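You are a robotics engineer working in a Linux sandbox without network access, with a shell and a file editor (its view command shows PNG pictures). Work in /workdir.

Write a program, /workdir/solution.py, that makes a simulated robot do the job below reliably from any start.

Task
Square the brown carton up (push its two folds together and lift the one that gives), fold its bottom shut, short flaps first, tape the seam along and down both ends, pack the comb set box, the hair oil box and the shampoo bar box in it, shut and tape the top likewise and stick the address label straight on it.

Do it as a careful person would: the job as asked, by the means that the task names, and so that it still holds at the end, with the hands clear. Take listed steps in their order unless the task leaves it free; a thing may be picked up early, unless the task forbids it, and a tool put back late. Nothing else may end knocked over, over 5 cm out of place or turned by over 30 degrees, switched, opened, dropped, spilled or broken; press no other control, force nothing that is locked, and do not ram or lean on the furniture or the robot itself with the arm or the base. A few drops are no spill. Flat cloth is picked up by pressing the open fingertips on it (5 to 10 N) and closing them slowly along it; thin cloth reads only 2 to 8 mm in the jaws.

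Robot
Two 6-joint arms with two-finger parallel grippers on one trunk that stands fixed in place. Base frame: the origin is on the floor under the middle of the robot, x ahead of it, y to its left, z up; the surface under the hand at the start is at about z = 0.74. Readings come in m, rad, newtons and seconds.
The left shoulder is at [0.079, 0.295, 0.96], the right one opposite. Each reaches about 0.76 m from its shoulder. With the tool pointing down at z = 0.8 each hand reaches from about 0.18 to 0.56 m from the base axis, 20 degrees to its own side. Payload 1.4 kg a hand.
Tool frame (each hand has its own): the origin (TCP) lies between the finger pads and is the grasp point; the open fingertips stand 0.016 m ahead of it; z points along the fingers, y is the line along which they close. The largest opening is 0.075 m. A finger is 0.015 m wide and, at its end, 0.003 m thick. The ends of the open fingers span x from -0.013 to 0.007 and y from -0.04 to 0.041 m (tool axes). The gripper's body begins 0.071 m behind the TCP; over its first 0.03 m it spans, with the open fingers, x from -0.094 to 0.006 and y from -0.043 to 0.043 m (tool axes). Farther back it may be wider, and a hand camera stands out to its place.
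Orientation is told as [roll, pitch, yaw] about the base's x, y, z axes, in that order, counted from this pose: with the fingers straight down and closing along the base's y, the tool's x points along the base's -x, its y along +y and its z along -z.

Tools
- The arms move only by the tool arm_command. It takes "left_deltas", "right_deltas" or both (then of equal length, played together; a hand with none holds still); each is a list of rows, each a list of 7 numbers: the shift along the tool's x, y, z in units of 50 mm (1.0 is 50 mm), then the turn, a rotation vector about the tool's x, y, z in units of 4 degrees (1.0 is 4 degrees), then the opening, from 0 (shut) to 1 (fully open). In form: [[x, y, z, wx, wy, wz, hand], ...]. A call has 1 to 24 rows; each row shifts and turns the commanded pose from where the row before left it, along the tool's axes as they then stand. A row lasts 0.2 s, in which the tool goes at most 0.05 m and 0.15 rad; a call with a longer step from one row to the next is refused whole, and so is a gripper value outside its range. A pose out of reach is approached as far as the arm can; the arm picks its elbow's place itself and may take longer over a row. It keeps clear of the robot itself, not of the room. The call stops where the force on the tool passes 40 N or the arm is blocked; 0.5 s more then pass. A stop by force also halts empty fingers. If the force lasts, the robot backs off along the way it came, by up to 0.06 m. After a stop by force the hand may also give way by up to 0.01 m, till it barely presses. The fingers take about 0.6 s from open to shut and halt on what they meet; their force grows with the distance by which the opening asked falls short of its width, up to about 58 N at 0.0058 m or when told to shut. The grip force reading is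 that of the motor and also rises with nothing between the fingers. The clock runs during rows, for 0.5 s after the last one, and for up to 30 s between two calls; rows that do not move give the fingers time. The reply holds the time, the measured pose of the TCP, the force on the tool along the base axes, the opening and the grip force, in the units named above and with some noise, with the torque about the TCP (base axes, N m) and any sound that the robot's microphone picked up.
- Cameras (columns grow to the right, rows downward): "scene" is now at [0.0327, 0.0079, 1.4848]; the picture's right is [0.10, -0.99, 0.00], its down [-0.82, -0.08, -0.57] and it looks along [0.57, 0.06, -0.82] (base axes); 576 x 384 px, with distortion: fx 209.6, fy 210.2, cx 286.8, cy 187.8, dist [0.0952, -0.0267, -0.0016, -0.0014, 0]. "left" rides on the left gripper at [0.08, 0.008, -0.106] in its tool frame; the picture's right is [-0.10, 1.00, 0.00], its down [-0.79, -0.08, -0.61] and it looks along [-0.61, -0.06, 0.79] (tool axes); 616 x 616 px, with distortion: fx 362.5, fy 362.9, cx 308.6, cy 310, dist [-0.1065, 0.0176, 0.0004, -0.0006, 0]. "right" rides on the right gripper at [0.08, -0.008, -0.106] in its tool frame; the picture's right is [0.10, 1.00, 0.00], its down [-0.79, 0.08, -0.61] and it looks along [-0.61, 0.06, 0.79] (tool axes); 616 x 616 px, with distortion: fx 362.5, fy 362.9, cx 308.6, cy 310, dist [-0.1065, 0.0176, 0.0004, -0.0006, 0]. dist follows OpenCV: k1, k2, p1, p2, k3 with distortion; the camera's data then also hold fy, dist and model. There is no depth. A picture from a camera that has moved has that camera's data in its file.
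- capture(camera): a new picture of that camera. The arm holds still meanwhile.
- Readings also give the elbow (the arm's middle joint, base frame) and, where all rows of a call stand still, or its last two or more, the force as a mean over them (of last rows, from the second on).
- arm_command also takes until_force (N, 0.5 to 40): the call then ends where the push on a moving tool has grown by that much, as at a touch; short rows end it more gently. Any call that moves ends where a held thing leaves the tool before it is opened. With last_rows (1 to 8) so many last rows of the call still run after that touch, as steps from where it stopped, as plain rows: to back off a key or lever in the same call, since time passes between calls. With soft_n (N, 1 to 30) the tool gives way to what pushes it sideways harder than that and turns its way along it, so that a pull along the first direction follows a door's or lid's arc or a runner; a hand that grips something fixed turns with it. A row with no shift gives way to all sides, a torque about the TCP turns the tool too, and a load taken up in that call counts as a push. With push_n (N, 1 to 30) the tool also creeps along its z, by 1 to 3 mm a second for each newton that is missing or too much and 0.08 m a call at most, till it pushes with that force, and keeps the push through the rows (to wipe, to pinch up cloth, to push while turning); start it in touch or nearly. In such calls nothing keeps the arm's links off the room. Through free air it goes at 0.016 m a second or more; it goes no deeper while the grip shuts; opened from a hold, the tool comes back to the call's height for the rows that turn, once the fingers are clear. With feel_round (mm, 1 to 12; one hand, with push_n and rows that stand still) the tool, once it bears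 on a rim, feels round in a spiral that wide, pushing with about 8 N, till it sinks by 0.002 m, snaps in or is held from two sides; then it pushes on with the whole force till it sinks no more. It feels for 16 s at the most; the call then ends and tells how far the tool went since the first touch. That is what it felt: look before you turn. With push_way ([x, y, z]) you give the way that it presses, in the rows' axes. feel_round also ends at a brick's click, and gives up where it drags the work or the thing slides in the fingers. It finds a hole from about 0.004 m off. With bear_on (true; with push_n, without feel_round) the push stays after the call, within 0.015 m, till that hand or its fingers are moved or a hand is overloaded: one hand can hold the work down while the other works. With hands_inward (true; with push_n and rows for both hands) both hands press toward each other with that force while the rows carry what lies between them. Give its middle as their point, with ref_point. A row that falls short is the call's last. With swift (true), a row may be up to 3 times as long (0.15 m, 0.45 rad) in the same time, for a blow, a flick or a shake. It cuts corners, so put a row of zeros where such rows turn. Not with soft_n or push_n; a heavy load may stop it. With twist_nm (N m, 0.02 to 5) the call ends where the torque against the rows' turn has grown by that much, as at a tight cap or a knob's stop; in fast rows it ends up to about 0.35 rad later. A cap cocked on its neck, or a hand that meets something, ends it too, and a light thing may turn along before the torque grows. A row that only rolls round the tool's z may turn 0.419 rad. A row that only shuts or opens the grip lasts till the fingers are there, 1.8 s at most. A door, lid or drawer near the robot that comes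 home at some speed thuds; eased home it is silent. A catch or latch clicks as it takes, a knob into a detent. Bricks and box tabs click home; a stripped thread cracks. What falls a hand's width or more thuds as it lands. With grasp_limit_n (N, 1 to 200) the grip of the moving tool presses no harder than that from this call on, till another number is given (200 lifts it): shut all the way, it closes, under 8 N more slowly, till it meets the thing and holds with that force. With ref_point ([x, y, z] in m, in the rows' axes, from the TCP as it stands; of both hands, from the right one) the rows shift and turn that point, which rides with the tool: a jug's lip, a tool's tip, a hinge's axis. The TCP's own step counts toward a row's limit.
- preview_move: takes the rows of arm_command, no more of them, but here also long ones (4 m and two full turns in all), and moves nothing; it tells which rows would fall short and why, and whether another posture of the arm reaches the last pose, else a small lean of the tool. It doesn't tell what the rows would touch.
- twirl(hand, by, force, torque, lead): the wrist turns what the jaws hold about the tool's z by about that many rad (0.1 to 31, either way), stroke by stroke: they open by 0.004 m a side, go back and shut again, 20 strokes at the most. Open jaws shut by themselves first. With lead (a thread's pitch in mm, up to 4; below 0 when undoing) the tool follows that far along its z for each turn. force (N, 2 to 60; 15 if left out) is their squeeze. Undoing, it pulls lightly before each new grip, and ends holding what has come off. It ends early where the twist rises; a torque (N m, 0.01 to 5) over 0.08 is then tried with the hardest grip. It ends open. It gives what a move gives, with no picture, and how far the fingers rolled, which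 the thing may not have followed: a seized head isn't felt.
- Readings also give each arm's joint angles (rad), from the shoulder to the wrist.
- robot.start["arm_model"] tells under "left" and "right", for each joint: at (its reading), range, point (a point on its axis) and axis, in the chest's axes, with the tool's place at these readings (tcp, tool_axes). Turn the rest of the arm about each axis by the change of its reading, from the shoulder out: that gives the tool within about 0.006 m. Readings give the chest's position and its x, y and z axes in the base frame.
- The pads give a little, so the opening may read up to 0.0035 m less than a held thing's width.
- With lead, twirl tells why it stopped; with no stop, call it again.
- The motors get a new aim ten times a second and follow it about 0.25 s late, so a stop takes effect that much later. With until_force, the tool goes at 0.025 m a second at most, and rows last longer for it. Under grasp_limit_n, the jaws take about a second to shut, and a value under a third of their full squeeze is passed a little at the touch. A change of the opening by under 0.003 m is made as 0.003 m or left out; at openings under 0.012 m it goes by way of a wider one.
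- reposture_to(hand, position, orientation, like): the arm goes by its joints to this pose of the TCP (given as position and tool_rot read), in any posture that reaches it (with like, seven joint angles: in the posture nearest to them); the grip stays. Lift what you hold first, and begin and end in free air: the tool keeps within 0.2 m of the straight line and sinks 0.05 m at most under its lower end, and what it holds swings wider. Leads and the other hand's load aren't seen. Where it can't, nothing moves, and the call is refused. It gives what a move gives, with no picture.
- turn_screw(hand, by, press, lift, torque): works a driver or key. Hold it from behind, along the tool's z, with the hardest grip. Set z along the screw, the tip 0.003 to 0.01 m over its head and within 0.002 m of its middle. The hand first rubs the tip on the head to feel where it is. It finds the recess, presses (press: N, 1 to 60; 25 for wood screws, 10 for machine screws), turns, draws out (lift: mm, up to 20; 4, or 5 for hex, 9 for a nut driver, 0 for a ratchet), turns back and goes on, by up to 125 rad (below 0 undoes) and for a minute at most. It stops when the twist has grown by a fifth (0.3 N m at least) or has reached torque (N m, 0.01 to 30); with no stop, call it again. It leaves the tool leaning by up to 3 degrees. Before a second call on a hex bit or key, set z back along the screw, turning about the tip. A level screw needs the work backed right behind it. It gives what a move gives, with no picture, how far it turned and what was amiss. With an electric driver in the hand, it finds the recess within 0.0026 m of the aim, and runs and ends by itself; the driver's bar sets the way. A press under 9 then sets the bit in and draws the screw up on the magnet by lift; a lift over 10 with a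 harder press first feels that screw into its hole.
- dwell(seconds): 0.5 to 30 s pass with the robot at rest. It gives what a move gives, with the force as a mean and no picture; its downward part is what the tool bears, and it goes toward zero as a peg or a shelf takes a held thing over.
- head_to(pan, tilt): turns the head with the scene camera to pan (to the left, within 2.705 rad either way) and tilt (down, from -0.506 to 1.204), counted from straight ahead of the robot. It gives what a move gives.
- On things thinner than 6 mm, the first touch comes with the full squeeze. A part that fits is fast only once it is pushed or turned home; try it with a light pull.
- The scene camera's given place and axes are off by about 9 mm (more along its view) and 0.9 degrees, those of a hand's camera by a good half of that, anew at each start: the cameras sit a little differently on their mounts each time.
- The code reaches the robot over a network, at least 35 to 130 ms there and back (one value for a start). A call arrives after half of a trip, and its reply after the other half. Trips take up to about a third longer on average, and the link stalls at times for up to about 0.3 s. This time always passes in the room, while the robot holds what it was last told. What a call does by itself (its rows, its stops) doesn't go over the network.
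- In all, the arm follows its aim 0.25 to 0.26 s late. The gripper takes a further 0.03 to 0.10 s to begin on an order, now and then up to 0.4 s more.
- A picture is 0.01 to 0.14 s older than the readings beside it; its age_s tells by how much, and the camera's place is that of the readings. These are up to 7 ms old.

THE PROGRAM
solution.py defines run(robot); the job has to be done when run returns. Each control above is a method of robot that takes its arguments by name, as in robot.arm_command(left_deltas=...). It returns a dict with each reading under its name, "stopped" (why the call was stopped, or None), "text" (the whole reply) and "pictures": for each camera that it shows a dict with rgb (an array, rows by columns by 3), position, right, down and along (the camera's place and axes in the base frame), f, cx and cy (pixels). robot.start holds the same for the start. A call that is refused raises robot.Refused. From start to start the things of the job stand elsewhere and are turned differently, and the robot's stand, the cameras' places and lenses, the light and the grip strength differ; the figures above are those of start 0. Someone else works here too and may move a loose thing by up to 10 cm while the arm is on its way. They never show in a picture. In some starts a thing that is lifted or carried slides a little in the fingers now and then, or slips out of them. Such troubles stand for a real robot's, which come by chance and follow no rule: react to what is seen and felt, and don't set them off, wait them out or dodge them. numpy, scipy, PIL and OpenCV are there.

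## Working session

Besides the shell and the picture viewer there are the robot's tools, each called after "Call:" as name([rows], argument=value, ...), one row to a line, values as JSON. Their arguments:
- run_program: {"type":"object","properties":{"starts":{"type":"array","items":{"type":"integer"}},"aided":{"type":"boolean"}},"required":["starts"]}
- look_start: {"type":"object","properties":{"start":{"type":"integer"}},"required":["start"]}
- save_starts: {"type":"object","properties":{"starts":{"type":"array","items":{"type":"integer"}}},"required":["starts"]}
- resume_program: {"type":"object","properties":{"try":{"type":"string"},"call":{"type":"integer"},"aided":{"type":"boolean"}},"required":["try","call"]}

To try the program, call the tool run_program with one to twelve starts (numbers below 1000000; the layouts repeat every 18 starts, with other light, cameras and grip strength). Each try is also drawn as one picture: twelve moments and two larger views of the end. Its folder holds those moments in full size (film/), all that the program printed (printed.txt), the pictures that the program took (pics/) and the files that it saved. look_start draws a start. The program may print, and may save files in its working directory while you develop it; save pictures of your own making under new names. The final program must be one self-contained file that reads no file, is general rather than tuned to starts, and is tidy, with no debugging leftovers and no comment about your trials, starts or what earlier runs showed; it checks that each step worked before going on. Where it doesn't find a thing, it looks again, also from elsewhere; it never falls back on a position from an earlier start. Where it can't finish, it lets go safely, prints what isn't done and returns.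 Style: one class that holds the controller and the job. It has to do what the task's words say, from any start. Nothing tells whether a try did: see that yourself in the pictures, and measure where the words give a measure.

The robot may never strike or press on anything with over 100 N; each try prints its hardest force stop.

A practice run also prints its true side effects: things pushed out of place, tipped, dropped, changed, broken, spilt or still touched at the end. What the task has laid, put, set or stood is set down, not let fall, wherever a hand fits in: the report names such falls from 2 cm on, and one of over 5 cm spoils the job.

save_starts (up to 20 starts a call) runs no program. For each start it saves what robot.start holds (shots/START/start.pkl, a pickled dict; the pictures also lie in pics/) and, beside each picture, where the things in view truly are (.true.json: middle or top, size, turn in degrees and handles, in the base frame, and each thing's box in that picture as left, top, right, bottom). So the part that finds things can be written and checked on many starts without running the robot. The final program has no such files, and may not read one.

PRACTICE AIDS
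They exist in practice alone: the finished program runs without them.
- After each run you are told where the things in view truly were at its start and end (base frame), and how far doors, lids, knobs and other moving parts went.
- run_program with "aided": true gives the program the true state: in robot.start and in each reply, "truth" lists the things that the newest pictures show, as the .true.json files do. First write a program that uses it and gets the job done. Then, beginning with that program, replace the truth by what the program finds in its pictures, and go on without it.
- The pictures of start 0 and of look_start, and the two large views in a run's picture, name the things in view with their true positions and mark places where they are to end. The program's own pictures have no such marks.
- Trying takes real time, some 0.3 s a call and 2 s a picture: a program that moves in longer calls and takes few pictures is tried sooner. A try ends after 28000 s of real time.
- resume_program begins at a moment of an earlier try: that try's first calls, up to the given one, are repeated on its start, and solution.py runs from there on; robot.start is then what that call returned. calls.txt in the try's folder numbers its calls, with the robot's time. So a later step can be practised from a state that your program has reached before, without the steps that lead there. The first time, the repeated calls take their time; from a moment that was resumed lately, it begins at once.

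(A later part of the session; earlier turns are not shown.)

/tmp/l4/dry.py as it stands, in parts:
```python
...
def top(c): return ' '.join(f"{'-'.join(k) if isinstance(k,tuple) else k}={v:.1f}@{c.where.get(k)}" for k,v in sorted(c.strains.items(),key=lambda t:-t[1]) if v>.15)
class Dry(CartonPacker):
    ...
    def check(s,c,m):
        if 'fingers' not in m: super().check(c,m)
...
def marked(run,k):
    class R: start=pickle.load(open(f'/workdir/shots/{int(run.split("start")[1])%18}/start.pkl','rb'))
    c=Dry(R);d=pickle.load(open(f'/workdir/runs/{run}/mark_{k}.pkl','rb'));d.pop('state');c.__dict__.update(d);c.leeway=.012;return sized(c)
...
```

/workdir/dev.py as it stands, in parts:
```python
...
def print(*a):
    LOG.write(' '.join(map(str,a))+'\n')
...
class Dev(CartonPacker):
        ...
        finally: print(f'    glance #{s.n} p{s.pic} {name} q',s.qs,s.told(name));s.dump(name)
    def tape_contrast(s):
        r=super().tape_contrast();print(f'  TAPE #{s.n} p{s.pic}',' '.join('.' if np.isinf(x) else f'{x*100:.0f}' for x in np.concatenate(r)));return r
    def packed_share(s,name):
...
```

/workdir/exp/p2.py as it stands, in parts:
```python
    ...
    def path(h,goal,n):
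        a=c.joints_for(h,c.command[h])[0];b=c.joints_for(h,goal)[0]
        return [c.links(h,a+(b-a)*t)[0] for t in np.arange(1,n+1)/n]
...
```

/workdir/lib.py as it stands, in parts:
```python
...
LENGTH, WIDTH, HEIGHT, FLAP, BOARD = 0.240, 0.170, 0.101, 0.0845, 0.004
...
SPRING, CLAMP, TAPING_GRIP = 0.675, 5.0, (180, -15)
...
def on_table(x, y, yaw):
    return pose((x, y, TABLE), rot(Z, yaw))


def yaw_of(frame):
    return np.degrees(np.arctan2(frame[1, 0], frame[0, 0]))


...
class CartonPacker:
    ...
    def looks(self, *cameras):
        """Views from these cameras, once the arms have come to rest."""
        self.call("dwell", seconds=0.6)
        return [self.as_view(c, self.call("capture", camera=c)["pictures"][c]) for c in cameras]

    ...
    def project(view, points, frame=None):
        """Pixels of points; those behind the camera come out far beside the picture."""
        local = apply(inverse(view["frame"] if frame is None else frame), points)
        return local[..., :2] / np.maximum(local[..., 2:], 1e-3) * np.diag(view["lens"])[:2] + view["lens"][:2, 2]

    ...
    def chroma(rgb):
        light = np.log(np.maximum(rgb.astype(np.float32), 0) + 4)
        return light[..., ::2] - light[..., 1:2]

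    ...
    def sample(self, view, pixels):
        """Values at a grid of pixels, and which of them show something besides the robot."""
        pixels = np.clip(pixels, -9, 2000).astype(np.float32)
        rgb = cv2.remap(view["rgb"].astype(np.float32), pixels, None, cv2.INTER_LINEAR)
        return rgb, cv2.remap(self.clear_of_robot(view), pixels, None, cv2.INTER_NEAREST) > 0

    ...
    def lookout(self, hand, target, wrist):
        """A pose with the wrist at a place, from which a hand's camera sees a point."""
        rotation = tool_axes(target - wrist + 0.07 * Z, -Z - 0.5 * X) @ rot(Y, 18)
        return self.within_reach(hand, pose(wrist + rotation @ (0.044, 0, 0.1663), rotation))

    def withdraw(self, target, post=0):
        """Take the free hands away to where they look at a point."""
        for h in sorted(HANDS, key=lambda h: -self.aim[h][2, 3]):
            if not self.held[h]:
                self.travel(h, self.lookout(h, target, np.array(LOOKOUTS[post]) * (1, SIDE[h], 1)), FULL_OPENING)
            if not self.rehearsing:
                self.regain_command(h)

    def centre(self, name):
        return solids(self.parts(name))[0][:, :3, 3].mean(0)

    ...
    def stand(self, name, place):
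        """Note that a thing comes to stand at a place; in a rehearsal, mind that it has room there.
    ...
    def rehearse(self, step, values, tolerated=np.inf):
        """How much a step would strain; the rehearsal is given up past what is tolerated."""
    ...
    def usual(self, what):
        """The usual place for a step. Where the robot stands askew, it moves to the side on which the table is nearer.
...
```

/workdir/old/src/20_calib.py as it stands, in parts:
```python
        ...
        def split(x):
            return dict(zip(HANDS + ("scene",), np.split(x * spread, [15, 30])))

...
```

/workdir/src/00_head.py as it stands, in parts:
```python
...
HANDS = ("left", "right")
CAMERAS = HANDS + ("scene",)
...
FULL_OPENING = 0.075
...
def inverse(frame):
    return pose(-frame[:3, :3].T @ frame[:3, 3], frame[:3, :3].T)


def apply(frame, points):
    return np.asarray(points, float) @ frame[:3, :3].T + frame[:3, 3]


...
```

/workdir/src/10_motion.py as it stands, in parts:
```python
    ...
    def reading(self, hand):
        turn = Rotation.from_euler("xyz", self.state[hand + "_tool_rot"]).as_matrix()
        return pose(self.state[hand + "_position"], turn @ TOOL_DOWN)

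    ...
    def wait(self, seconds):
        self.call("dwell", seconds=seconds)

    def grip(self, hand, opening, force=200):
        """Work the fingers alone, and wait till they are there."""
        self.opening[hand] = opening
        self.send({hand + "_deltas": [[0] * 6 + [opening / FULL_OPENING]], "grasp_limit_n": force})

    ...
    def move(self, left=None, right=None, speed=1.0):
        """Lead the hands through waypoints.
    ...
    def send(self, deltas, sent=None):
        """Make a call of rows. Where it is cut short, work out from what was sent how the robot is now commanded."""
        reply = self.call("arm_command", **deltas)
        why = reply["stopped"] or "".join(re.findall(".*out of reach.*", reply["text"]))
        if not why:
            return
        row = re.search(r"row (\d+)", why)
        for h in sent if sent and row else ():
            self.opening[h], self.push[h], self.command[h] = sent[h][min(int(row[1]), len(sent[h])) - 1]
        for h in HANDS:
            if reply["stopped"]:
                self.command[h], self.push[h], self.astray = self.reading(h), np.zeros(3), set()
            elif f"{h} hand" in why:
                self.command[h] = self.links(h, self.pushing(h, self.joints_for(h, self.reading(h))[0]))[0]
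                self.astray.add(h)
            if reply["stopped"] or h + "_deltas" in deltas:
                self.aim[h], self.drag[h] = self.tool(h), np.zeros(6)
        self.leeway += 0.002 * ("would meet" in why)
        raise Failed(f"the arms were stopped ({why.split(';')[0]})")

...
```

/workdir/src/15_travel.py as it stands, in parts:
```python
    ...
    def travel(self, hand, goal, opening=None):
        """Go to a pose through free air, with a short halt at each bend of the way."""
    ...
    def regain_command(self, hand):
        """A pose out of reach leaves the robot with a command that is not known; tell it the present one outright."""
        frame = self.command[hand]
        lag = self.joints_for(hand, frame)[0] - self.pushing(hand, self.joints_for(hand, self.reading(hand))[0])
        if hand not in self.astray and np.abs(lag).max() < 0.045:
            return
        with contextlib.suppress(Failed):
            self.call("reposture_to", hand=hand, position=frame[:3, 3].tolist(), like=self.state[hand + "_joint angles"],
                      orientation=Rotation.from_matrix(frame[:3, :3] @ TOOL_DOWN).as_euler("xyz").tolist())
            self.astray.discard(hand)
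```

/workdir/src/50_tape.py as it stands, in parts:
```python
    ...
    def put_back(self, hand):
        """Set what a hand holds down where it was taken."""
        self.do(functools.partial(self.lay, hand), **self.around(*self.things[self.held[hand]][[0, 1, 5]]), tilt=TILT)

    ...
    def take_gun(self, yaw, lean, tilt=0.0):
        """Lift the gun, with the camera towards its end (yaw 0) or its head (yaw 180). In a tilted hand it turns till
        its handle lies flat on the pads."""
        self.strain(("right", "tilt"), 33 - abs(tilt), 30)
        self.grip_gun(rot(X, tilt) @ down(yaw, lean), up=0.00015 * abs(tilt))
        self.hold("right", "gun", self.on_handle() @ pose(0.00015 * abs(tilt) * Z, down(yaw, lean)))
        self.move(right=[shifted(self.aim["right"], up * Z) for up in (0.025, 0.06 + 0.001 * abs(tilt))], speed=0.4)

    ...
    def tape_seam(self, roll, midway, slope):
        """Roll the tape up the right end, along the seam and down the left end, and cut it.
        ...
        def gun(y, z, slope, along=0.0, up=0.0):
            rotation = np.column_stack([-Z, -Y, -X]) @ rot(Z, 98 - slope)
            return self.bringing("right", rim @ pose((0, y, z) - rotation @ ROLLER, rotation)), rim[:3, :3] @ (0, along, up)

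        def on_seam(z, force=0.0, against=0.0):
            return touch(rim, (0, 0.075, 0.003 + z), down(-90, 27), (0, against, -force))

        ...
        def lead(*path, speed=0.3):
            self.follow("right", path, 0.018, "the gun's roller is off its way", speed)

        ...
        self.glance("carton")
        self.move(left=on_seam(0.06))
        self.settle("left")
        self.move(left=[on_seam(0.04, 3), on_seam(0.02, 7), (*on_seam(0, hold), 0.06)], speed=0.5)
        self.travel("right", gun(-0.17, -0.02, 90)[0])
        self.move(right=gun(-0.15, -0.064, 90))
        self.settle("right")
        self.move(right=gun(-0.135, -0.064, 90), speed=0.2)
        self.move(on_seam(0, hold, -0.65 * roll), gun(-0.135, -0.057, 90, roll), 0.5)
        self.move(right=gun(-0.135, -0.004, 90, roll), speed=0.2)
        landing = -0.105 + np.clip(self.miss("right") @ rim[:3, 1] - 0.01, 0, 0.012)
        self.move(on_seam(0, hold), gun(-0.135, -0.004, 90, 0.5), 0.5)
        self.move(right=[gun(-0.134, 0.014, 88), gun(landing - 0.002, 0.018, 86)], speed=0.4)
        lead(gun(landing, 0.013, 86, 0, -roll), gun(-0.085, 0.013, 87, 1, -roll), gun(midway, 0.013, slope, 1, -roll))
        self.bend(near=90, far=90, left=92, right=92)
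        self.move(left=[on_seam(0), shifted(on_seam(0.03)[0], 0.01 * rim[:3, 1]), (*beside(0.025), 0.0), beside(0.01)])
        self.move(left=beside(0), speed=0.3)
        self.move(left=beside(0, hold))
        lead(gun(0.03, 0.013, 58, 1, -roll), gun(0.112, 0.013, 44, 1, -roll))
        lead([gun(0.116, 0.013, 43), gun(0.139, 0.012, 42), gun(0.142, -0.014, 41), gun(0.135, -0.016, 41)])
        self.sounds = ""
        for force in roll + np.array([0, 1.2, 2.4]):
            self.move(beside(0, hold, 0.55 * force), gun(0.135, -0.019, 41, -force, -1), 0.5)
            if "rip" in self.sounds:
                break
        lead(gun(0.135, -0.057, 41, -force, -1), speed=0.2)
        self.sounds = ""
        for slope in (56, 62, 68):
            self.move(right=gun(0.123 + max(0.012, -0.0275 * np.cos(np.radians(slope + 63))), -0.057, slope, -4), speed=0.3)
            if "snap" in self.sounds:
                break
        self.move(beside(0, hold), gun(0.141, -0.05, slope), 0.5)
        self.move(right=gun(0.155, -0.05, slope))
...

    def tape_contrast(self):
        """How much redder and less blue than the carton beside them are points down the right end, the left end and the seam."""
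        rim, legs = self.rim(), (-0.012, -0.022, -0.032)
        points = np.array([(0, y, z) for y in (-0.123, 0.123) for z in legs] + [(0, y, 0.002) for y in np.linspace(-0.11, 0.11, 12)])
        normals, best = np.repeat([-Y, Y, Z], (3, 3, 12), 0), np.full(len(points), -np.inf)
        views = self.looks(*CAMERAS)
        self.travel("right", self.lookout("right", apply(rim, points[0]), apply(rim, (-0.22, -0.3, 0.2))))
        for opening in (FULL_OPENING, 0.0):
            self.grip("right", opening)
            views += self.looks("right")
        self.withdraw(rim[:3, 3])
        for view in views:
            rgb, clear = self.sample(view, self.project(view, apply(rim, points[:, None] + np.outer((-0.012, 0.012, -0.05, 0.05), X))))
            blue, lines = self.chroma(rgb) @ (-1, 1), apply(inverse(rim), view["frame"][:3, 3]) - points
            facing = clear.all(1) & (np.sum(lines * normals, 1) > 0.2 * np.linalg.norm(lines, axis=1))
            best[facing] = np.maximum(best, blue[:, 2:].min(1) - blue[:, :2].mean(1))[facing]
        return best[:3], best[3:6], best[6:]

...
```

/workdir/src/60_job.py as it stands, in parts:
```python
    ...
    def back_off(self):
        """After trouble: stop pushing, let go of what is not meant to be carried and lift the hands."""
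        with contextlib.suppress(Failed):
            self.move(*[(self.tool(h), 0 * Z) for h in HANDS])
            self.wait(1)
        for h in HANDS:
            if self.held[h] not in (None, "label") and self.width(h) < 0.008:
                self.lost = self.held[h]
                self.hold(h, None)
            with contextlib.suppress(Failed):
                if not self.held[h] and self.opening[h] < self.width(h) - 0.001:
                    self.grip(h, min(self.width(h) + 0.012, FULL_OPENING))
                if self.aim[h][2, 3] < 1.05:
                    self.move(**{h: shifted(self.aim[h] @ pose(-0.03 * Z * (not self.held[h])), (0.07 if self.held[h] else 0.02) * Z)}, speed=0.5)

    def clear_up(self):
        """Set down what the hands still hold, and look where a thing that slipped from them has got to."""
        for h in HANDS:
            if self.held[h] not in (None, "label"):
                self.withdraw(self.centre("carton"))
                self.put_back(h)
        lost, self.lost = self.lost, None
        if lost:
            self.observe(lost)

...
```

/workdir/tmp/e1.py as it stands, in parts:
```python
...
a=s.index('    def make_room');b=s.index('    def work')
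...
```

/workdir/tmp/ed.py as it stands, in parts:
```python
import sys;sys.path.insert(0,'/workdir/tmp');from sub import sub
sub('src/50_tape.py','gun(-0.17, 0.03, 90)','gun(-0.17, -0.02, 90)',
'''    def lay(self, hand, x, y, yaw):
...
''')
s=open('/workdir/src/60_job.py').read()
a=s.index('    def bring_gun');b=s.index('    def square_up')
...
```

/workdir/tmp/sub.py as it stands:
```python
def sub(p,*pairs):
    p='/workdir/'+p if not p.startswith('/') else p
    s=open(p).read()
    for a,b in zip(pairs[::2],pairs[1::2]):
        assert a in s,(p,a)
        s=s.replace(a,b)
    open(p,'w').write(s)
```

```bash
cd /workdir && python3 - <<'E'
import sys; sys.path.insert(0,'tmp')
from sub import sub
sub('src/50_tape.py',
'''        self.move(on_seam(0, hold, -0.65 * roll), gun(-0.135, -0.057, 90, roll), 0.5)
        self.move(right=gun(-0.135, -0.004, 90, roll), speed=0.2)
''','''        self.sounds = ""
        self.move(on_seam(0, hold, -0.65 * roll), gun(-0.135, -0.057, 90, roll), 0.5)
        self.move(right=gun(-0.135, -0.004, 90, roll), speed=0.2)
        self.check("rip" in self.sounds, "the tape has not stuck to the carton's end")
''',
'''        lead(gun(0.03, 0.013, 58, 1, -roll), gun(0.112, 0.013, 44, 1, -roll))
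''','''        lead(gun(0.03, 0.013, 58, 1, -roll))
        self.sounds = ""
        lead(gun(0.112, 0.013, 44, 1, -roll))
        self.check("rip" in self.sounds, "the tape has torn")
''')
s=open('src/50_tape.py').read()
i=s.index('    def tape_contrast')
s=s[:i]+'''    def tape_contrast(self, views):
        """How much redder and less blue than the carton beside them are points down the right end, the left end and the seam."""
        rim, legs = self.rim(), (-0.012, -0.022, -0.032)
        points = np.array([(0, y, z) for y in (-0.123, 0.123) for z in legs] + [(0, y, 0.002) for y in np.linspace(-0.11, 0.11, 12)])
        normals, best = np.repeat([-Y, Y, Z], (3, 3, 12), 0), np.full(len(points), -np.inf)
        for view in views:
            rgb, clear = self.sample(view, self.project(view, apply(rim, points[:, None] + np.outer((-0.012, 0.012, -0.05, 0.05), X))))
            blue, lines = self.chroma(rgb) @ (-1, 1), apply(inverse(rim), view["frame"][:3, 3]) - points
            facing = clear.all(1) & (np.sum(lines * normals, 1) > 0.2 * np.linalg.norm(lines, axis=1))
            best[facing] = np.maximum(best, blue[:, 2:].min(1) - blue[:, :2].mean(1))[facing]
        return [part[np.isfinite(part)] for part in np.split(best, (3, 6))]

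    def tape_is_on(self):
        """Look at the seam and, unless it is plainly bare, go round to see the right end as well."""
        rim, views = self.rim(), self.looks(*CAMERAS)
        if np.sum(self.tape_contrast(views)[2] < 0.15) > 6:
            return False
        self.travel("right", self.lookout("right", apply(rim, (0, -0.123, -0.012)), apply(rim, (-0.22, -0.3, 0.2))))
        for opening in (FULL_OPENING, 0.0):
            self.grip("right", opening)
            views += self.looks("right")
        self.withdraw(rim[:3, 3])
        return all(np.all(contrast > least) for contrast, least in zip(self.tape_contrast(views), (0.035, 0.08, 0.3)))
'''
open('src/50_tape.py','w').write(s)
sub('src/60_job.py',
'''            self.wait(1)
        for h in HANDS:
''','''            self.wait(1)
        self.astray = set(HANDS)
        for h in HANDS:
''',
'''                self.withdraw(self.centre("carton"))
                self.put_back(h)''','''                with contextlib.suppress(Failed):
                    self.withdraw(self.centre("carton"))
                self.put_back(h)''')
sub('src/10_motion.py','''self.command[h], self.push[h], self.astray = self.reading(h), np.zeros(3), set()''','''self.command[h], self.push[h] = self.reading(h), np.zeros(3)''')
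sub('src/15_travel.py','''"""A pose out of reach leaves the robot with a command that is not known; tell it the present one outright."""''','''"""A stop or a pose out of reach leaves the robot with a command that is not known; tell it the present one outright."""''')
sub('dev.py','''    def tape_contrast(s):
        r=super().tape_contrast();''','''    def tape_contrast(s,v):
        r=super().tape_contrast(v);''')
E
cat tmp/dry.py; sed -n 1,110p src/00_head.py
```

```text
# offline run of the whole job on the model: python3 tmp/dry.py layouts [stages]
import sys,json,glob,pickle,time,os;sys.path.insert(0,'/workdir')
from lib import *
np.set_printoptions(precision=3,suppress=True,linewidth=220,legacy='1.25')
def nm(f): return getattr(f,'__name__',None) or f.func.__name__+str(tuple(round(a,3) if isinstance(a,float) else getattr(a,'__name__','then') if callable(a) else a for a in f.args))
def top(c): return ' '.join(f"{'-'.join(k) if isinstance(k,tuple) else k}={v:.1f}@{c.where.get(k)}" for k,v in sorted(c.strains.items(),key=lambda t:-t[1]) if v>.15)
class Dry(CartonPacker):
    quiet=.5
    def call(s,*a,**k): return s.state
    def play(s,rows):
        for h in rows: s.opening[h],s.push[h],s.aim[h]=rows[h][-1]
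    where={}
    def strain(s,w,m,c):
        if s.tolerated==np.inf and max(0,1-m/c)**2>s.strains.get(w,0):
            f=sys._getframe(1)
            while f.f_code.co_name in('judge','move','travel','both','sweep','follow','stand'): f=f.f_back
            s.where[w]=f'{f.f_code.co_name}+{f.f_lineno-f.f_code.co_firstlineno}'
        super().strain(w,m,c)
    def way(s,h,goal,op):
        t=time.time();r=super().way(h,goal,op)
        if r is None or time.time()-t>3:
            f=sys._getframe(2);P=[s.aim[h]]+list(s.by_joints(h,s.motor_angles(h,s.aim[h]),s.motor_angles(h,goal)));B=[s.balls(h,p,op) for p in P];o=HANDS[h=='left'];o=s.balls(o,s.aim[o],s.opening[o])
            G={'arms':[s.gap_between(b,o)-.012 for b in B],'body':[s.body_gap(h,p,b) for p,b in zip(P,B)],**{n:[(distances(b[0],*solids(x))-b[1][:,None]).min() for b in B] for n,x in s.obstacles().items()}}
            print('   NO WAY' if r is None else '   slow way',h,f'{f.f_code.co_name}+{f.f_lineno-f.f_code.co_firstlineno}',{k:np.array([g[0],min(g),g[-1]]) for k,g in G.items() if min(g)<.025},round(s.reach(h,[s.aim[h]]),2),round(s.reach(h,[goal]),2),f'{time.time()-t:.0f}s')
        return r
    def settle(s,*a,**k): pass
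    def miss(s,h): return 0*Z
    def tool(s,h): return s.aim[h]
    def pin_lip(s,lip):
        with contextlib.suppress(Failed) if not s.rehearsing else contextlib.nullcontext(): super().pin_lip(lip)
    def check(s,c,m):
        if 'fingers' not in m: super().check(c,m)
    def observe(s,n): s.withdraw(s.centre(n))
    def glance(s,n): pass
    def tape_is_on(s): return True
    def packed_share(s,n): return s.things[n][2]>TABLE+s.size(n)[2]/2+.004
    def regain_command(s,h): pass
    def back_off(s): raise RuntimeError('gave up')
    def do(s,step,**k):
        t=time.time();st,v=s.plan(step,**k)
        if st<s.quiet and any(w in nm(step) for w in('slide','moved','turn_f','lay(','aside','stand_up','roll','drawn')): print('  ',nm(step),np.array(list(v.values())))
        if st>=s.quiet: print(f"   {nm(step)} {st:.2f}",{a:round(b,3 if abs(b)<1 else 0) for a,b in v.items()},top(s),f'{time.time()-t:.0f}s')
        step(**v)
    def station(s,step,start,**k):
        t=time.time();r=super().station(step,start,**k)
        if r[0]>=s.quiet: print(f'     station {nm(step)} {r[0]:.2f}',np.array(r[1]),top(s),f'{time.time()-t:.0f}s')
        return r
def sized(c):
    for k in BOXES:
        if k in c.things: c.things[k]=np.r_[c.things[k][:6],BOXES[k]]
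    return c
def layout(n):
    class R: start=pickle.load(open(f'/workdir/shots/{n}/start.pkl','rb'))
    c=Dry(R);f=sorted(glob.glob(f'/workdir/tmp/lay_{n}.pkl'))
    if f:
        d=pickle.load(open(f[0],'rb'));c.__dict__.update({k:d[k] for k in('things','fixtures','errors','table_corner')})
    else:
        T={t['name']:t for f in glob.glob(f'/workdir/shots/{n}/pics/*.true.json') for t in json.load(open(f))['things']}
        b=T['brown carton'];c.things['carton']=np.r_[b['centre'][:2],TABLE,0,0,b['yaw']+90,2,0,0,0,0];C=c.place('carton')
        g=T.get('red tape gun',dict(centre=apply(C,(0,-.37,0)),yaw=b['yaw']+90));c.things['gun']=np.r_[g['centre'][:2],TABLE,0,0,g['yaw']]
        for k in[*BOXES,'label']: t=T[k if k!='label' else 'address label'];c.things[k]=np.r_[t['centre'],0,0,t['yaw']+90]
        c.note_feeder();c.table_corner=pose((0,0,0))@C@pose((-.19,.48,0))
        c.fixtures['table']=c.table_corner @ pose((1, -1, -0.1)), (2.02, 2, 0.2);c.fixtures['wall']=c.table_corner @ pose((0, 0.1, 0)), (4, 0.2, 2)
        c.fixtures['leaflet']=C@pose((.29,-.19,0),rot(Y,18))@pose((.04,0,.1425)),(.09,.44,.285)
    for h in HANDS: c.aim[h]=c.true_pose(h,np.radians(REST))
    return sized(c)
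def marked(run,k):
    class R: start=pickle.load(open(f'/workdir/shots/{int(run.split("start")[1])%18}/start.pkl','rb'))
    c=Dry(R);d=pickle.load(open(f'/workdir/runs/{run}/mark_{k}.pkl','rb'));d.pop('state');c.__dict__.update(d);c.leeway=.012;return sized(c)
if __name__=='__main__' and ':' in sys.argv[1]:
    for it in sys.argv[1].split(','):
        run,k=it.split(':');k=int(k);run=run if '_' in run else '076_start'+run;c=marked(run,k);print(run,k,c.things['carton'][[0,1,5]]);t=time.time()
        if len(sys.argv)>3: c.quiet=float(sys.argv[3])
        try:
            for i,(what,st) in list(enumerate(c.stages()))[k:int(sys.argv[2])]:
                st();o='/workdir/runs/dry_start'+run.split('start')[1];os.makedirs(o,exist_ok=True);print(f'  -- {i+1} {time.time()-t:.0f}s',c.things['carton'][[0,1,5]])
                pickle.dump({**{a:b for a,b in c.__dict__.items() if a not in('robot','quiet') and not callable(b)},'state':0},open(f'{o}/mark_{i+1}.pkl','wb'))
        except (Failed,RuntimeError) as e: print('   FAILED in',what,e)
        print(f'   {time.time()-t:.0f}s')
elif __name__=='__main__':
    for n in map(int,sys.argv[1].split(',')):
        c=layout(n);print('LAYOUT',n,c.things['carton'][[0,1,5]],'gun',c.things['gun'][[0,1,5]]);t=time.time()
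        if len(sys.argv)>3: c.quiet=float(sys.argv[3])
        try:
            for what,st in c.stages()[:int(sys.argv[2]) if len(sys.argv)>2 else None]: st()
        except (Failed,RuntimeError) as e: print('   FAILED in',what,e)
        print(f'   {time.time()-t:.0f}s')
"""Square up, fold, tape, pack and label a brown carton with two arms.

The robot first calibrates its arms and cameras against each other. It knows each thing as a set of boxes, whose
outline it fits to the pictures. Every step is rehearsed on that model, to choose where and how it can be done.
"""
import contextlib
import copy
import functools
import itertools
import re

import cv2
import numpy as np
from scipy.ndimage import binary_dilation, binary_fill_holes
from scipy.sparse import coo_matrix
from scipy.sparse.csgraph import connected_components
from scipy.spatial.transform import Rotation

X, Y, Z = np.eye(3)
CORNERS = np.array(list(itertools.product((-0.5, 0.5), repeat=3)))
TABLE = 0.74
MAP, CELL = ((-0.15, 1.0), (-0.85, 0.85)), 0.004

# The robot.
HANDS = ("left", "right")
CAMERAS = HANDS + ("scene",)
SIDE = {"left": 1.0, "right": -1.0}
TOOL_DOWN = np.diag([-1.0, 1.0, -1.0])
FULL_OPENING = 0.075
TIP = np.array([-0.002, 0.0, 0.016])
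JOINT_LOW = np.array([-2.583, -1.536, 0.035, -1.536, 0.035, -2.059])
JOINT_HIGH = np.array([3.019, 2.059, 3.054, 1.536, 3.107, 2.059])
JOINT_FLEX = np.array([0, 0.0012, 0, 0.0075, 0.016, 0.016])
JOINT_STIFFNESS = np.array([80.0, 80.0, 80.0, 10.0, 10.0, 10.0])
JOINT_FRICTION = np.array([0.004, 0.010, 0.010, 0.007, 0.007, 0.006])
TRUNK = ((-.07, 0, .828), (.46, .86, .076))
RIGHT_SHOULDER = (0.06, -0.3)

# Balls (x, y, z, radius) that fill the arm: a finger, from its pad; the hand, in the tool's frame; the wrist motor.
FINGER_BALLS = np.array([(-.002, .003, .011, .005), (-.008, .007, -.008, .008), (-.030, .007, -.016, .007),
                         (-.006, .011, -.032, .012), (-.055, .012, -.038, .011), (-.005, .014, -.058, .015),
                         (-.045, .014, -.060, .016), (-.080, .014, -.060, .016)])
HAND_BALLS = np.array([(-.062, 0, -.104, .038), (-.026, 0, -.104, .038), (-.044, 0, -.125, .036),
                       (-.044, 0, -.170, .034), (.035, 0, -.122, .012), (.083, 0, -.118, .021)])
WRIST_BALLS = np.array([(.045, 0, .031), (.080, 0, .033), (.050, .045, .032)])

# How far the true robot may differ from its readings: joint offsets, arm base, camera shift and camera turn.
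ARM_SPREAD = [0.01, 0.012, 0.015, 0.04, 0.03, 0.04] + [0.015] * 3 + [0.004, 0.004, 0.008] + [0.006] * 3
ERROR_SPREAD = np.array(ARM_SPREAD * 2 + [0.007, 0.007, 0.012] + [0.01] * 3)

# Joint angles (degrees, the same for both arms) that show the table from all sides, high above the things on it.
REST = (0, -17, 103, 79, 90, 0)
SURVEY = ((12, -36, 154, 27, 67, 59), (-13, -39, 124, 66, 40, 66), (14, 2, 118, 36, 86, 109),
          (30, -13, 88, 72, 75, 79), (23, 24, 95, 54, 87, 64), (42, -8, 117, 60, 106, 30),
          (25, 25, 88, 62, 88, 1), (39, -6, 146, -12, 101, -86), (6, 11, 108, 44, 76, -60),
          (22, 25, 87, 64, 89, -87), (17, 13, 86, 51, 77, -90), (20, -24, 97, 72, 95, -67))

# Places of the left wrist (the right one's are mirrored) from which the hands watch the work.
LOOKOUTS = ((0.22, 0.32, 1.2), (0.33, 0.22, 1.27), (0.30, 0.36, 1.12))

# Colours as (log red/green, log blue/green), counted from the table's.
COLOURS = {"table": [(0, 0)], "grey": [(-.05, .17)], "brown": [(.165, -.16)], "pink": [(.2, .21)],
           "orange": [(.29, -.42), (.37, -.7), (.42, -1.0)], "yellow": [(.12, -.55), (.19, -.9), (.26, -1.3)],
           "teal": [(-.35, .15), (-.8, .17)], "red": [(.7, .05), (1.1, .03)]}
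LOOKS = {"carton": ("brown",), "comb set box": ("teal",), "hair oil box": ("orange",), "shampoo bar box": ("pink",),
         "label": ("white",), "gun": ("red", "pink")}

# The things. The carton's length lies along its seam; its flaps count near, left, far, right.
LENGTH, WIDTH, HEIGHT, FLAP, BOARD = 0.240, 0.170, 0.101, 0.0845, 0.004
ANGLES = {"corner": 6, "near": 7, "left": 8, "far": 9, "right": 10}
BOXES = {"comb set box": (.048, .150, .026), "hair oil box": (.042, .125, .040), "shampoo bar box": (.054, .078, .032)}
LABEL = (.114, .076, .001)
FEEDER = ((.026, 0, -.0378), (.118, .120, .0745))
HUB, ROLLER, HANDLE, GRIP = np.array([(.039, .009, .0555), (.142, -.053, .029), (-.085, -.018, .0325), (-.06, -.018, .022)])
GUN_BALLS = np.array([(x, y, z, .013) for x, y in ((.142, -.053), (.125, -.03)) for z in (.012, .042)]
                     + [(.038 + .03 * np.cos(a), .008 + .03 * np.sin(a), .027, .028) for a in np.arange(6) * np.pi / 3]
                     + [(x, -.018, .029, .016) for x in (-.05, -.08, -.11, -.14)])
ON_TABLE = np.array([.01, .01, 0, 0, 0, 5])
LEAFLET = (.420, .285, 18)
GUN_WEIGHT, GUN_CENTRE, GUN_HEIGHT, HANDLE_END = 4.2, np.array([.03, -.005, .027]), 0.057, 0.065

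# The job. A crease springs back to a part of the angle at which it was held; boxes go to the far wall (1), the near
# wall (-1) or between the two; the fingertips reach so deep below a box's top.
SPRING, CLAMP, TAPING_GRIP = 0.675, 5.0, (180, -15)
WALL = {"comb set box": 1, "hair oil box": -1, "shampoo bar box": 0}
DEPTH = {"comb set box": 0.017, "hair oil box": 0.017, "shampoo bar box": 0.012}
ENDS, TILT = (0, 180), (0, -25, 25)
BOX_GRIP = {"along": (0, -0.015, 0.015), "lean": (16, 6, 24), "tilt": (0, -15, 15)}
MOST_STRAIN, TRIES = 8.0, 5
STANDING = ("upside down", "upright")
STATIONS = {"squaring": (0.47, -0.04, 0), "upside down": (0.42, -0.06, 12),
            "taping": (0.415, -0.075, 48), "turning": (0.41, -0.05, 5), "packing": (0.42, -0.04, 5),
            "upright": (0.45, -0.135, 6), "gun": (0.38, -0.53, 45), "flipping": (0.41, -0.42, 185),
            "aside": (0.42, 0.42, 0)}
ASKEW = np.array([0.06, 0.12, 14]) / 45
CHANGING = ("aim", "opening", "push", "load", "carried", "working_point", "held", "grasp", "things", "stance", "touched",
            "gun_home")


def unit(v):
    v = np.asarray(v, float)
    return v / np.linalg.norm(v)


def rot(axis, degrees):
    return cv2.Rodrigues(unit(axis) * np.radians(degrees))[0]


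def pose(position=(0, 0, 0), rotation=np.eye(3)):
    frame = np.eye(4)
```

```bash
cd /workdir && cat src/[0-8]*.py > lib.py; ls runs/105_start148/*mark*; grep -E " DO |TAPE|MARK|Trouble|STOP|FAILED" runs/105_start148/log.txt | cut -c1-260 | tail -42; (timeout 200 python3 -u tmp/dry.py 105_start148:4 5 0.0)
```

```text
runs/105_start148/mark_0.pkl
runs/105_start148/mark_1.pkl
runs/105_start148/mark_2.pkl
runs/105_start148/mark_3.pkl
runs/105_start148/mark_4.pkl
=== MARK 0 at call 61 t=57 cpu=44
 DO #67 moved('move_gun', 0, 'take') 3.30 to_x=0.663 to_y=-0.162 to_yaw=-40.2 tilt=0.237 lean=54.8 lift_tilt=-25 gun=1.2@take+2 gun-table=0.8@lay+17 right-reach=0.6@take_gun+6 right-tilt=0.5@take_gun+3
=== MARK 1 at call 96 t=144 cpu=59
 DO #102 turn_flat 0.00 turn=25 
 DO #119 slide_flat 1.01 left=-0.000576 right=-0.09 tilt=10 lean=29.4 x=0.498 y=0.144 yaw=-13.7 carton-gun=0.5@slide_flat+10 right-gun=0.5@slide_flat+16
 DO #139 open_up(133,) 0.92 along=-0.045 tilt=25.2 lean=26.4 pitch=47.3 swing=27.4 pin=-0.00721 slant=19.5 carton-gun=0.9@open_up+35
=== MARK 2 at call 169 t=313 cpu=220
 DO #169 stand_up 0.08 x=0.429 y=0.135 yaw=-8.29 swing=44 
=== MARK 3 at call 193 t=354 cpu=223
 DO #193 bend_flap('left', 'left', 46) 0.00 along=0.01 tilt=28 
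 DO #219 bend_flap('left', 'right', 46) 0.00 along=0.01 tilt=28 
 DO #249 slide_standing(0,) 0.43 left=4.38 right=46.6 x=0.486 y=0.0894 yaw=19.7 carton-table=0.4@slide_standing+12
 DO #270 shut_near 0.70 tilt=85 swing=7.24 left-reach=0.7@bend_flap+22
 DO #313 shut_far 0.00 tilt=65.4 lean=16.7 
=== MARK 4 at call 350 t=643 cpu=351
 DO #356 moved('move_gun', 0, 'take') 3.98 to_x=0.675 to_y=-0.182 to_yaw=-38.2 tilt=-0.521 lean=34.1 lift_tilt=-0.87 right-reach=2.4@grip_gun+9 gun-table=1.1@lay+17 gun=0.4@take+2
 DO #388 moved('move_gun', 180, 'take') 3.75 to_x=0.676 to_y=-0.171 to_yaw=-38.7 tilt=1.18 lean=-18.5 lift_tilt=-4.37 right-reach=2.4@grip_gun+9 gun-table=0.7@lay+17 gun=0.6@take+2
 DO #422 moved('move_gun', 180, 'take') 3.17 to_x=0.68 to_y=-0.172 to_yaw=-39.6 tilt=3.11 lean=-20.5 lift_tilt=-1.19 right-reach=1.9@grip_gun+9 gun-table=0.6@lay+17 gun=0.5@take+2
 DO #456 moved('move_gun', 0, None) 0.07 to_x=0.623 to_y=-0.0849 to_yaw=-1.04 tilt=-2.28 lean=26.6 lift_tilt=10.4 
 DO #488 moved('move_gun', 0, 'take') 3.98 to_x=0.675 to_y=-0.182 to_yaw=-38.2 tilt=-0.521 lean=34.1 lift_tilt=-0.87 right-reach=2.4@grip_gun+9 gun-table=1.1@lay+17 gun=0.4@take+2
Trouble in trying to tape the seam: could not lay the gun ready.
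 DO #534 moved('move_gun', 180, 'take') 3.69 to_x=0.696 to_y=-0.183 to_yaw=-38.3 tilt=5.73 lean=-23.8 lift_tilt=-0.569 right-reach=3.0@grip_gun+9 gun-table=0.5@lay+17
 DO #568 moved('move_gun', 180, 'take') 2.73 to_x=0.686 to_y=-0.189 to_yaw=-41.8 tilt=4.49 lean=-25 lift_tilt=-1.83 right-reach=1.6@grip_gun+9 gun-table=0.9@lay+17
 DO #597 slide_standing(0,) 0.90 left=-25.6 right=60 x=0.391 y=0.174 yaw=56.1 carton-table=0.9@slide_standing+12
 DO #618 slide_standing(1,) 0.92 left=53.9 right=45.3 x=0.468 y=0.0918 yaw=65.5 carton-table=0.9@slide_standing+12
 DO #640 take_gun(180, -15) 1.68 tilt=1.96 right-reach=1.7@grip_gun+9
 DO #658 tape_seam(6.5,) 4.46 midway=-0.045 slope=89 arms=3.7@lead+1 right-reach=0.8@tape_seam+26
Trouble in trying to tape the seam: the gun's roller is off its way.
 DO #686 lay('right',) 0.37 x=0.706 y=-0.157 yaw=-43.9 tilt=18.1 right-tilt=0.3@lay+11
  TAPE #712 p182 28 12 19 6 -2 -4 75 -1 -1 -1 -0 -2 -0 0 -1 -1 -1 -0
 DO #718 slide_standing(1,) 0.85 left=29.1 right=44.9 x=0.401 y=0.152 yaw=73.4 carton-table=0.9@slide_standing+12
 DO #736 take_gun(180, -15) 1.39 tilt=10.8 right-reach=1.3@grip_gun+9
 DO #754 tape_seam(7.2,) 3.85 midway=-0.045 slope=89 arms=3.2@tape_seam+44 right-reach=0.7@tape_seam+26
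   #784 STOP lead+1 None ['right hand out of reach, approached as far as the arm can: row 8 (row 8: the arm would meet the other arm; short by 0.008 m and 0.0 rad)'] {'left': 0.055, 'right': 0.003}
Trouble in trying to tape the seam: the arms were stopped (right hand out of reach, approached as far as the arm can: row 8 (row 8: the arm would meet the other arm).
Trouble in trying to tape the seam: the left arm finds no free way.
Trouble in trying to tape the seam: the left arm finds no free way.
Trouble in trying to tape the seam: the left arm finds no free way.
FAILED could not tape the seam
105_start148 4 [ 0.492  0.087 19.888]
     station whole 22.34 [ 0.441  0.125 49.019] arms=18.8@lead+1 left-reach=11.1@tape_seam+39 carton-table=9.3@there+2 right-reach=0.8@tape_seam+62 right-tilt=0.3@take_gun+3 193s
```

```bash
cd /workdir && cat > tmp/l4.py <<'E'
import sys;sys.argv=['x'];sys.path.insert(0,'/workdir/tmp')
from dry import *
c=marked('105_start148',4)
c.things['gun']=np.r_[.686,-.189,c.things['gun'][2:5],-41.8]
print(c.table_corner[:3,3],yaw_of(c.table_corner),c.usual('taping'),{k:v[:2] for k,v in c.things.items()},list(c.fixtures))
def names(n,held):
    return ['finger']*16+['hand']*4+['camarm','cam']+['gun']*(n-34)+['motor']*3+['fore']*6+['upper']*3
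log=[]
gb=c.gap_between
def gap(a,b):
    D=np.linalg.norm(a[0][:,None]-b[0],axis=2)-a[1][:,None]-b[1];i,j=np.unravel_index(D.argmin(),D.shape)
    f=sys._getframe(1)
    while f.f_code.co_name!='tape_seam' and f.f_back: f=f.f_back
    if f.f_code.co_name=='tape_seam': log.append((f.f_lineno-f.f_code.co_firstlineno,D.min(),names(len(a[1]),0)[i]+str(i-len(a[1])),names(len(b[1]),0)[j]+str(j-len(b[1])),a[0][i],b[0][j]))
    return D.min()
c.gap_between=gap
def whole(x,y,yaw):
    c.stand('carton',on_table(x,y,yaw));c.take_gun(*TAPING_GRIP,0);c.tape_seam(6.5,-.045,89)
for p in((.401,.152,73.4),(.468,.092,65.5),(.47,.09,50),(.52,.04,62),(.52,.04,45),(.5,.1,85)):
    log.clear();s=c.rehearse(whole,dict(zip(('x','y','yaw'),p)));print(p,round(s,1),top(c))
    for ln in sorted({l[0] for l in log}):
        m=min((l for l in log if l[0]==ln),key=lambda l:l[1])
        if m[1]<.022: print('    ',ln,round(m[1],3),*m[2:])
E
time python3 tmp/l4.py; grep -n "def tape_seam" src/50_tape.py; sed -n '/def tape_seam/,/def tape_contrast/p' src/50_tape.py | cat -n | awk '{$1=$1-1; print}' | cut -c1-170 | sed -n 22,72p
```

```text
[-0.054  0.489  0.74 ] 45.0 [ 0.475  0.045 62.   ] {'carton': array([0.492, 0.087]), 'gun': array([ 0.686, -0.189]), 'label': array([0.362, 0.571]), 'comb set box': array([0.219, 0.335]), 'hair oil box': array([0.223, 0.445]), 'shampoo bar box': array([0.299, 0.491])} ['feeder', 'table', 'wall', 'leaflet', 'cloth 4']
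(0.401, 0.152, 73.4) 24.2 right-reach=22.1@grip_gun+9 carton-table=0.9@whole+1 arms=0.8@tape_seam+49 right-body=0.4@lead+1
     44 0.016 upper-2 gun-13 [0.118 0.308 1.114] [0.095 0.243 1.134]
     46 0.009 upper-1 gun-14 [0.105 0.306 1.062] [0.087 0.246 1.077]
     49 0.008 upper-1 gun-14 [0.105 0.306 1.062] [0.087 0.246 1.074]
     52 0.013 upper-1 gun-14 [0.105 0.306 1.062] [0.087 0.246 1.036]
     55 0.009 upper-1 gun-13 [0.105 0.306 1.062] [0.088 0.245 1.078]
(0.468, 0.092, 65.5) 24.4 right-reach=22.1@grip_gun+9 arms=1.4@lead+1 carton-table=0.9@whole+1
     44 0.018 upper-3 gun-13 [0.194 0.296 1.138] [0.177 0.225 1.134]
     46 0.005 upper-2 gun-13 [0.165 0.297 1.093] [0.141 0.241 1.095]
     49 0.005 upper-2 gun-13 [0.165 0.297 1.093] [0.147 0.238 1.09 ]
     52 0.005 upper-1 gun-13 [0.137 0.298 1.049] [0.147 0.238 1.052]
     55 0.015 upper-2 gun-13 [0.165 0.297 1.093] [0.171 0.227 1.078]
(0.47, 0.09, 50) 45.0 right-reach=22.1@grip_gun+9 arms=21.3@lead+1 carton-table=1.6@whole+1
     44 -0.028 upper-3 gun-14 [0.247 0.289 1.089] [0.244 0.28  1.116]
     46 -0.046 upper-3 gun-15 [0.247 0.289 1.089] [0.238 0.285 1.092]
     49 -0.032 upper-2 finger-44 [0.205 0.292 1.057] [0.196 0.3   1.071]
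     52 -0.047 upper-2 finger-36 [0.205 0.292 1.057] [0.206 0.291 1.053]
     55 -0.04 upper-3 gun-13 [0.247 0.289 1.089] [0.241 0.282 1.102]
     58 -0.021 fore-4 gun-13 [0.288 0.287 1.122] [0.277 0.252 1.138]
     59 -0.023 fore-4 gun-13 [0.288 0.287 1.122] [0.266 0.261 1.138]
     60 -0.023 fore-4 gun-13 [0.288 0.287 1.122] [0.266 0.261 1.138]
(0.52, 0.04, 62) 100.8 right-reach=77.5@tape_seam+26 right-carton=22.3@grip_gun+9 carton-table=0.9@whole+1
     46 0.021 upper-3 gun-13 [0.24  0.276 1.096] [0.203 0.209 1.095]
     49 0.021 upper-3 gun-13 [0.24  0.276 1.096] [0.209 0.205 1.09 ]
     52 0.021 upper-2 gun-13 [0.2   0.281 1.062] [0.209 0.205 1.052]
(0.52, 0.04, 45) 422.9 left-reach=348.1@tape_seam+39 right-carton=30.8@grip_gun+9 right-reach=22.1@grip_gun+9 arms=20.0@tape_seam+49 carton-table=1.8@whole+1
     44 -0.005 fore-5 finger-48 [0.375 0.251 1.057] [0.352 0.234 1.084]
     46 -0.043 fore-4 finger-48 [0.328 0.259 1.041] [0.33  0.255 1.047]
     49 -0.045 fore-4 finger-48 [0.328 0.259 1.041] [0.33  0.255 1.044]
     52 -0.04 upper-3 gun-14 [0.278 0.266 1.025] [0.289 0.271 1.036]
     55 -0.04 fore-4 gun-15 [0.328 0.259 1.041] [0.322 0.238 1.039]
     58 0.004 fore-5 finger-48 [0.375 0.251 1.057] [0.382 0.204 1.067]
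     59 -0.006 fore-5 finger-48 [0.375 0.251 1.057] [0.372 0.214 1.067]
     60 -0.007 fore-5 finger-48 [0.371 0.252 1.069] [0.372 0.214 1.067]
     62 0.019 finger-19 finger-41 [0.272 0.267 1.177] [0.294 0.223 1.192]
(0.5, 0.1, 85) 1419.7 right-reach=1419.7@tape_seam+26
141:    def tape_seam(self, roll, midway, slope):
21 self.travel("left", on_seam(0.085)[0], FULL_OPENING)
22 self.glance("carton")
23 self.move(left=on_seam(0.06))
24 self.settle("left")
25 self.move(left=[on_seam(0.04, 3), on_seam(0.02, 7), (*on_seam(0, hold), 0.06)], speed=0.5)
26 self.travel("right", gun(-0.17, -0.02, 90)[0])
27 self.move(right=gun(-0.15, -0.064, 90))
28 self.settle("right")
29 self.move(right=gun(-0.135, -0.064, 90), speed=0.2)
30 self.sounds = ""
31 self.move(on_seam(0, hold, -0.65 * roll), gun(-0.135, -0.057, 90, roll), 0.5)
32 self.move(right=gun(-0.135, -0.004, 90, roll), speed=0.2)
33 self.check("rip" in self.sounds, "the tape has not stuck to the carton's end")
34 landing = -0.105 + np.clip(self.miss("right") @ rim[:3, 1] - 0.01, 0, 0.012)
35 self.move(on_seam(0, hold), gun(-0.135, -0.004, 90, 0.5), 0.5)
36 self.move(right=[gun(-0.134, 0.014, 88), gun(landing - 0.002, 0.018, 86)], speed=0.4)
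37 lead(gun(landing, 0.013, 86, 0, -roll), gun(-0.085, 0.013, 87, 1, -roll), gun(midway, 0.013, slope, 1, -roll))
38 self.bend(near=90, far=90, left=92, right=92)
39 self.move(left=[on_seam(0), shifted(on_seam(0.03)[0], 0.01 * rim[:3, 1]), (*beside(0.025), 0.0), beside(0.01)])
40 self.move(left=beside(0), speed=0.3)
41 self.move(left=beside(0, hold))
42 lead(gun(0.03, 0.013, 58, 1, -roll))
43 self.sounds = ""
44 lead(gun(0.112, 0.013, 44, 1, -roll))
45 self.check("rip" in self.sounds, "the tape has torn")
46 lead([gun(0.116, 0.013, 43), gun(0.139, 0.012, 42), gun(0.142, -0.014, 41), gun(0.135, -0.016, 41)])
47 self.sounds = ""
48 for force in roll + np.array([0, 1.2, 2.4]):
49 self.move(beside(0, hold, 0.55 * force), gun(0.135, -0.019, 41, -force, -1), 0.5)
50 if "rip" in self.sounds:
51 break
52 lead(gun(0.135, -0.057, 41, -force, -1), speed=0.2)
53 self.sounds = ""
54 for slope in (56, 62, 68):
55 self.move(right=gun(0.123 + max(0.012, -0.0275 * np.cos(np.radians(slope + 63))), -0.057, slope, -4), speed=0.3)
56 if "snap" in self.sounds:
57 break
58 self.move(beside(0, hold), gun(0.141, -0.05, slope), 0.5)
59 self.move(right=gun(0.155, -0.05, slope))
60 self.move(left=[beside(0), beside(0.025)])
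61 self.travel("left", self.lookout("left", rim[:3, 3], LOOKOUTS[0] + max(0, rim[1, 3]) * np.array([0.4, 1.5, 0.2])), FULL_OPENING)
62 self.move(right=[gun(0.16, -0.05, slope), gun(0.16, 0.05, slope)])
63
64 def tape_contrast(self, views):
real	0m1.531s
user	0m1.259s
sys	0m0.109s
```

```bash
cd /workdir && cat > tmp/l4b.py <<'E'
exec(open('/workdir/tmp/l4.py').read().split('for p in((')[0])
c.things['gun']=np.r_[.62,-.13,c.things['gun'][2:5],-30]
def whole(x,y,yaw):
    k=c.things.pop('carton');c.take_gun(*TAPING_GRIP,0);c.things['carton']=k;c.strains={}
    c.stand('carton',on_table(x,y,yaw));c.tape_seam(6.5,-.045,89)
R=[]
for along in(-.62,-.66,-.70,-.74,-.78,-.82):
  for inl in(.0,.02,.05):
    for yaw in(60,66,72,78,84,90):
        # near wall's middle 'inl' inside the edge
        d=inl+WIDTH/2*np.cos(np.radians(yaw-45))
        x,y,_=apply(c.table_corner,(d,along+.12,0))
        log.clear();s=c.rehearse(whole,dict(x=x,y=y,yaw=yaw))
        R.append((round(s,1),inl,round(x,3),round(y,3),yaw,round(min(l[1] for l in log),3),top(c)))
for r in sorted(R)[:16]: print(*r)
E
time python3 tmp/l4b.py
```

```text
[-0.054  0.489  0.74 ] 45.0 [ 0.475  0.045 62.   ] {'carton': array([0.492, 0.087]), 'gun': array([ 0.686, -0.189]), 'label': array([0.362, 0.571]), 'comb set box': array([0.219, 0.335]), 'hair oil box': array([0.223, 0.445]), 'shampoo bar box': array([0.299, 0.491])} ['feeder', 'table', 'wall', 'leaflet', 'cloth 4']
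4.2 0.0 0.41 0.133 72 0.016 carton-table=3.2@whole+2 right-reach=0.4@tape_seam+26 right-body=0.3@lead+1 arms=0.2@lead+1
6.4 0.0 0.382 0.161 72 -0.003 carton-table=3.2@whole+2 arms=2.9@lead+1 right-body=0.3@lead+1
6.6 0.0 0.441 0.107 66 -0.005 arms=3.3@lead+1 carton-table=3.2@whole+2
7.9 0.0 0.499 0.052 60 0.003 carton-table=3.2@whole+2 right-reach=2.9@tape_seam+26 arms=1.7@lead+1
9.6 0.0 0.469 0.079 66 0.017 right-reach=6.2@tape_seam+26 carton-table=3.2@whole+2
9.9 0.0 0.412 0.135 66 -0.017 arms=6.6@lead+1 carton-table=3.2@whole+2
10.0 0.0 0.471 0.081 60 -0.017 arms=6.7@tape_seam+49 carton-table=3.2@whole+2
11.1 0.02 0.396 0.175 72 -0.016 arms=6.4@lead+1 right-reach=3.7@tape_seam+26 carton-table=0.5@whole+2 left-reach=0.4@tape_seam+61
12.4 0.02 0.485 0.095 60 -0.026 arms=10.1@tape_seam+49 right-reach=1.9@tape_seam+26 carton-table=0.5@whole+2
12.9 0.02 0.427 0.149 66 -0.03 arms=12.2@lead+1 carton-table=0.5@whole+2 right-reach=0.2@tape_seam+26
15.3 0.0 0.379 0.158 78 0.026 right-body=7.5@lead+1 right-reach=4.6@tape_seam+26 carton-table=3.2@whole+2
16.1 0.02 0.455 0.121 66 -0.018 right-reach=8.6@tape_seam+26 arms=7.0@lead+1 carton-table=0.5@whole+2
17.0 0.0 0.384 0.164 66 -0.034 arms=13.8@lead+1 carton-table=3.2@whole+2
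17.0 0.0 0.438 0.104 72 0.029 right-reach=13.7@tape_seam+26 carton-table=3.2@whole+2
19.5 0.0 0.414 0.137 60 -0.038 arms=16.2@lead+1 carton-table=3.2@whole+2
19.8 0.02 0.457 0.123 60 -0.044 arms=19.4@lead+1 carton-table=0.5@whole+2
real	0m12.680s
user	0m12.282s
sys	0m0.109s
```

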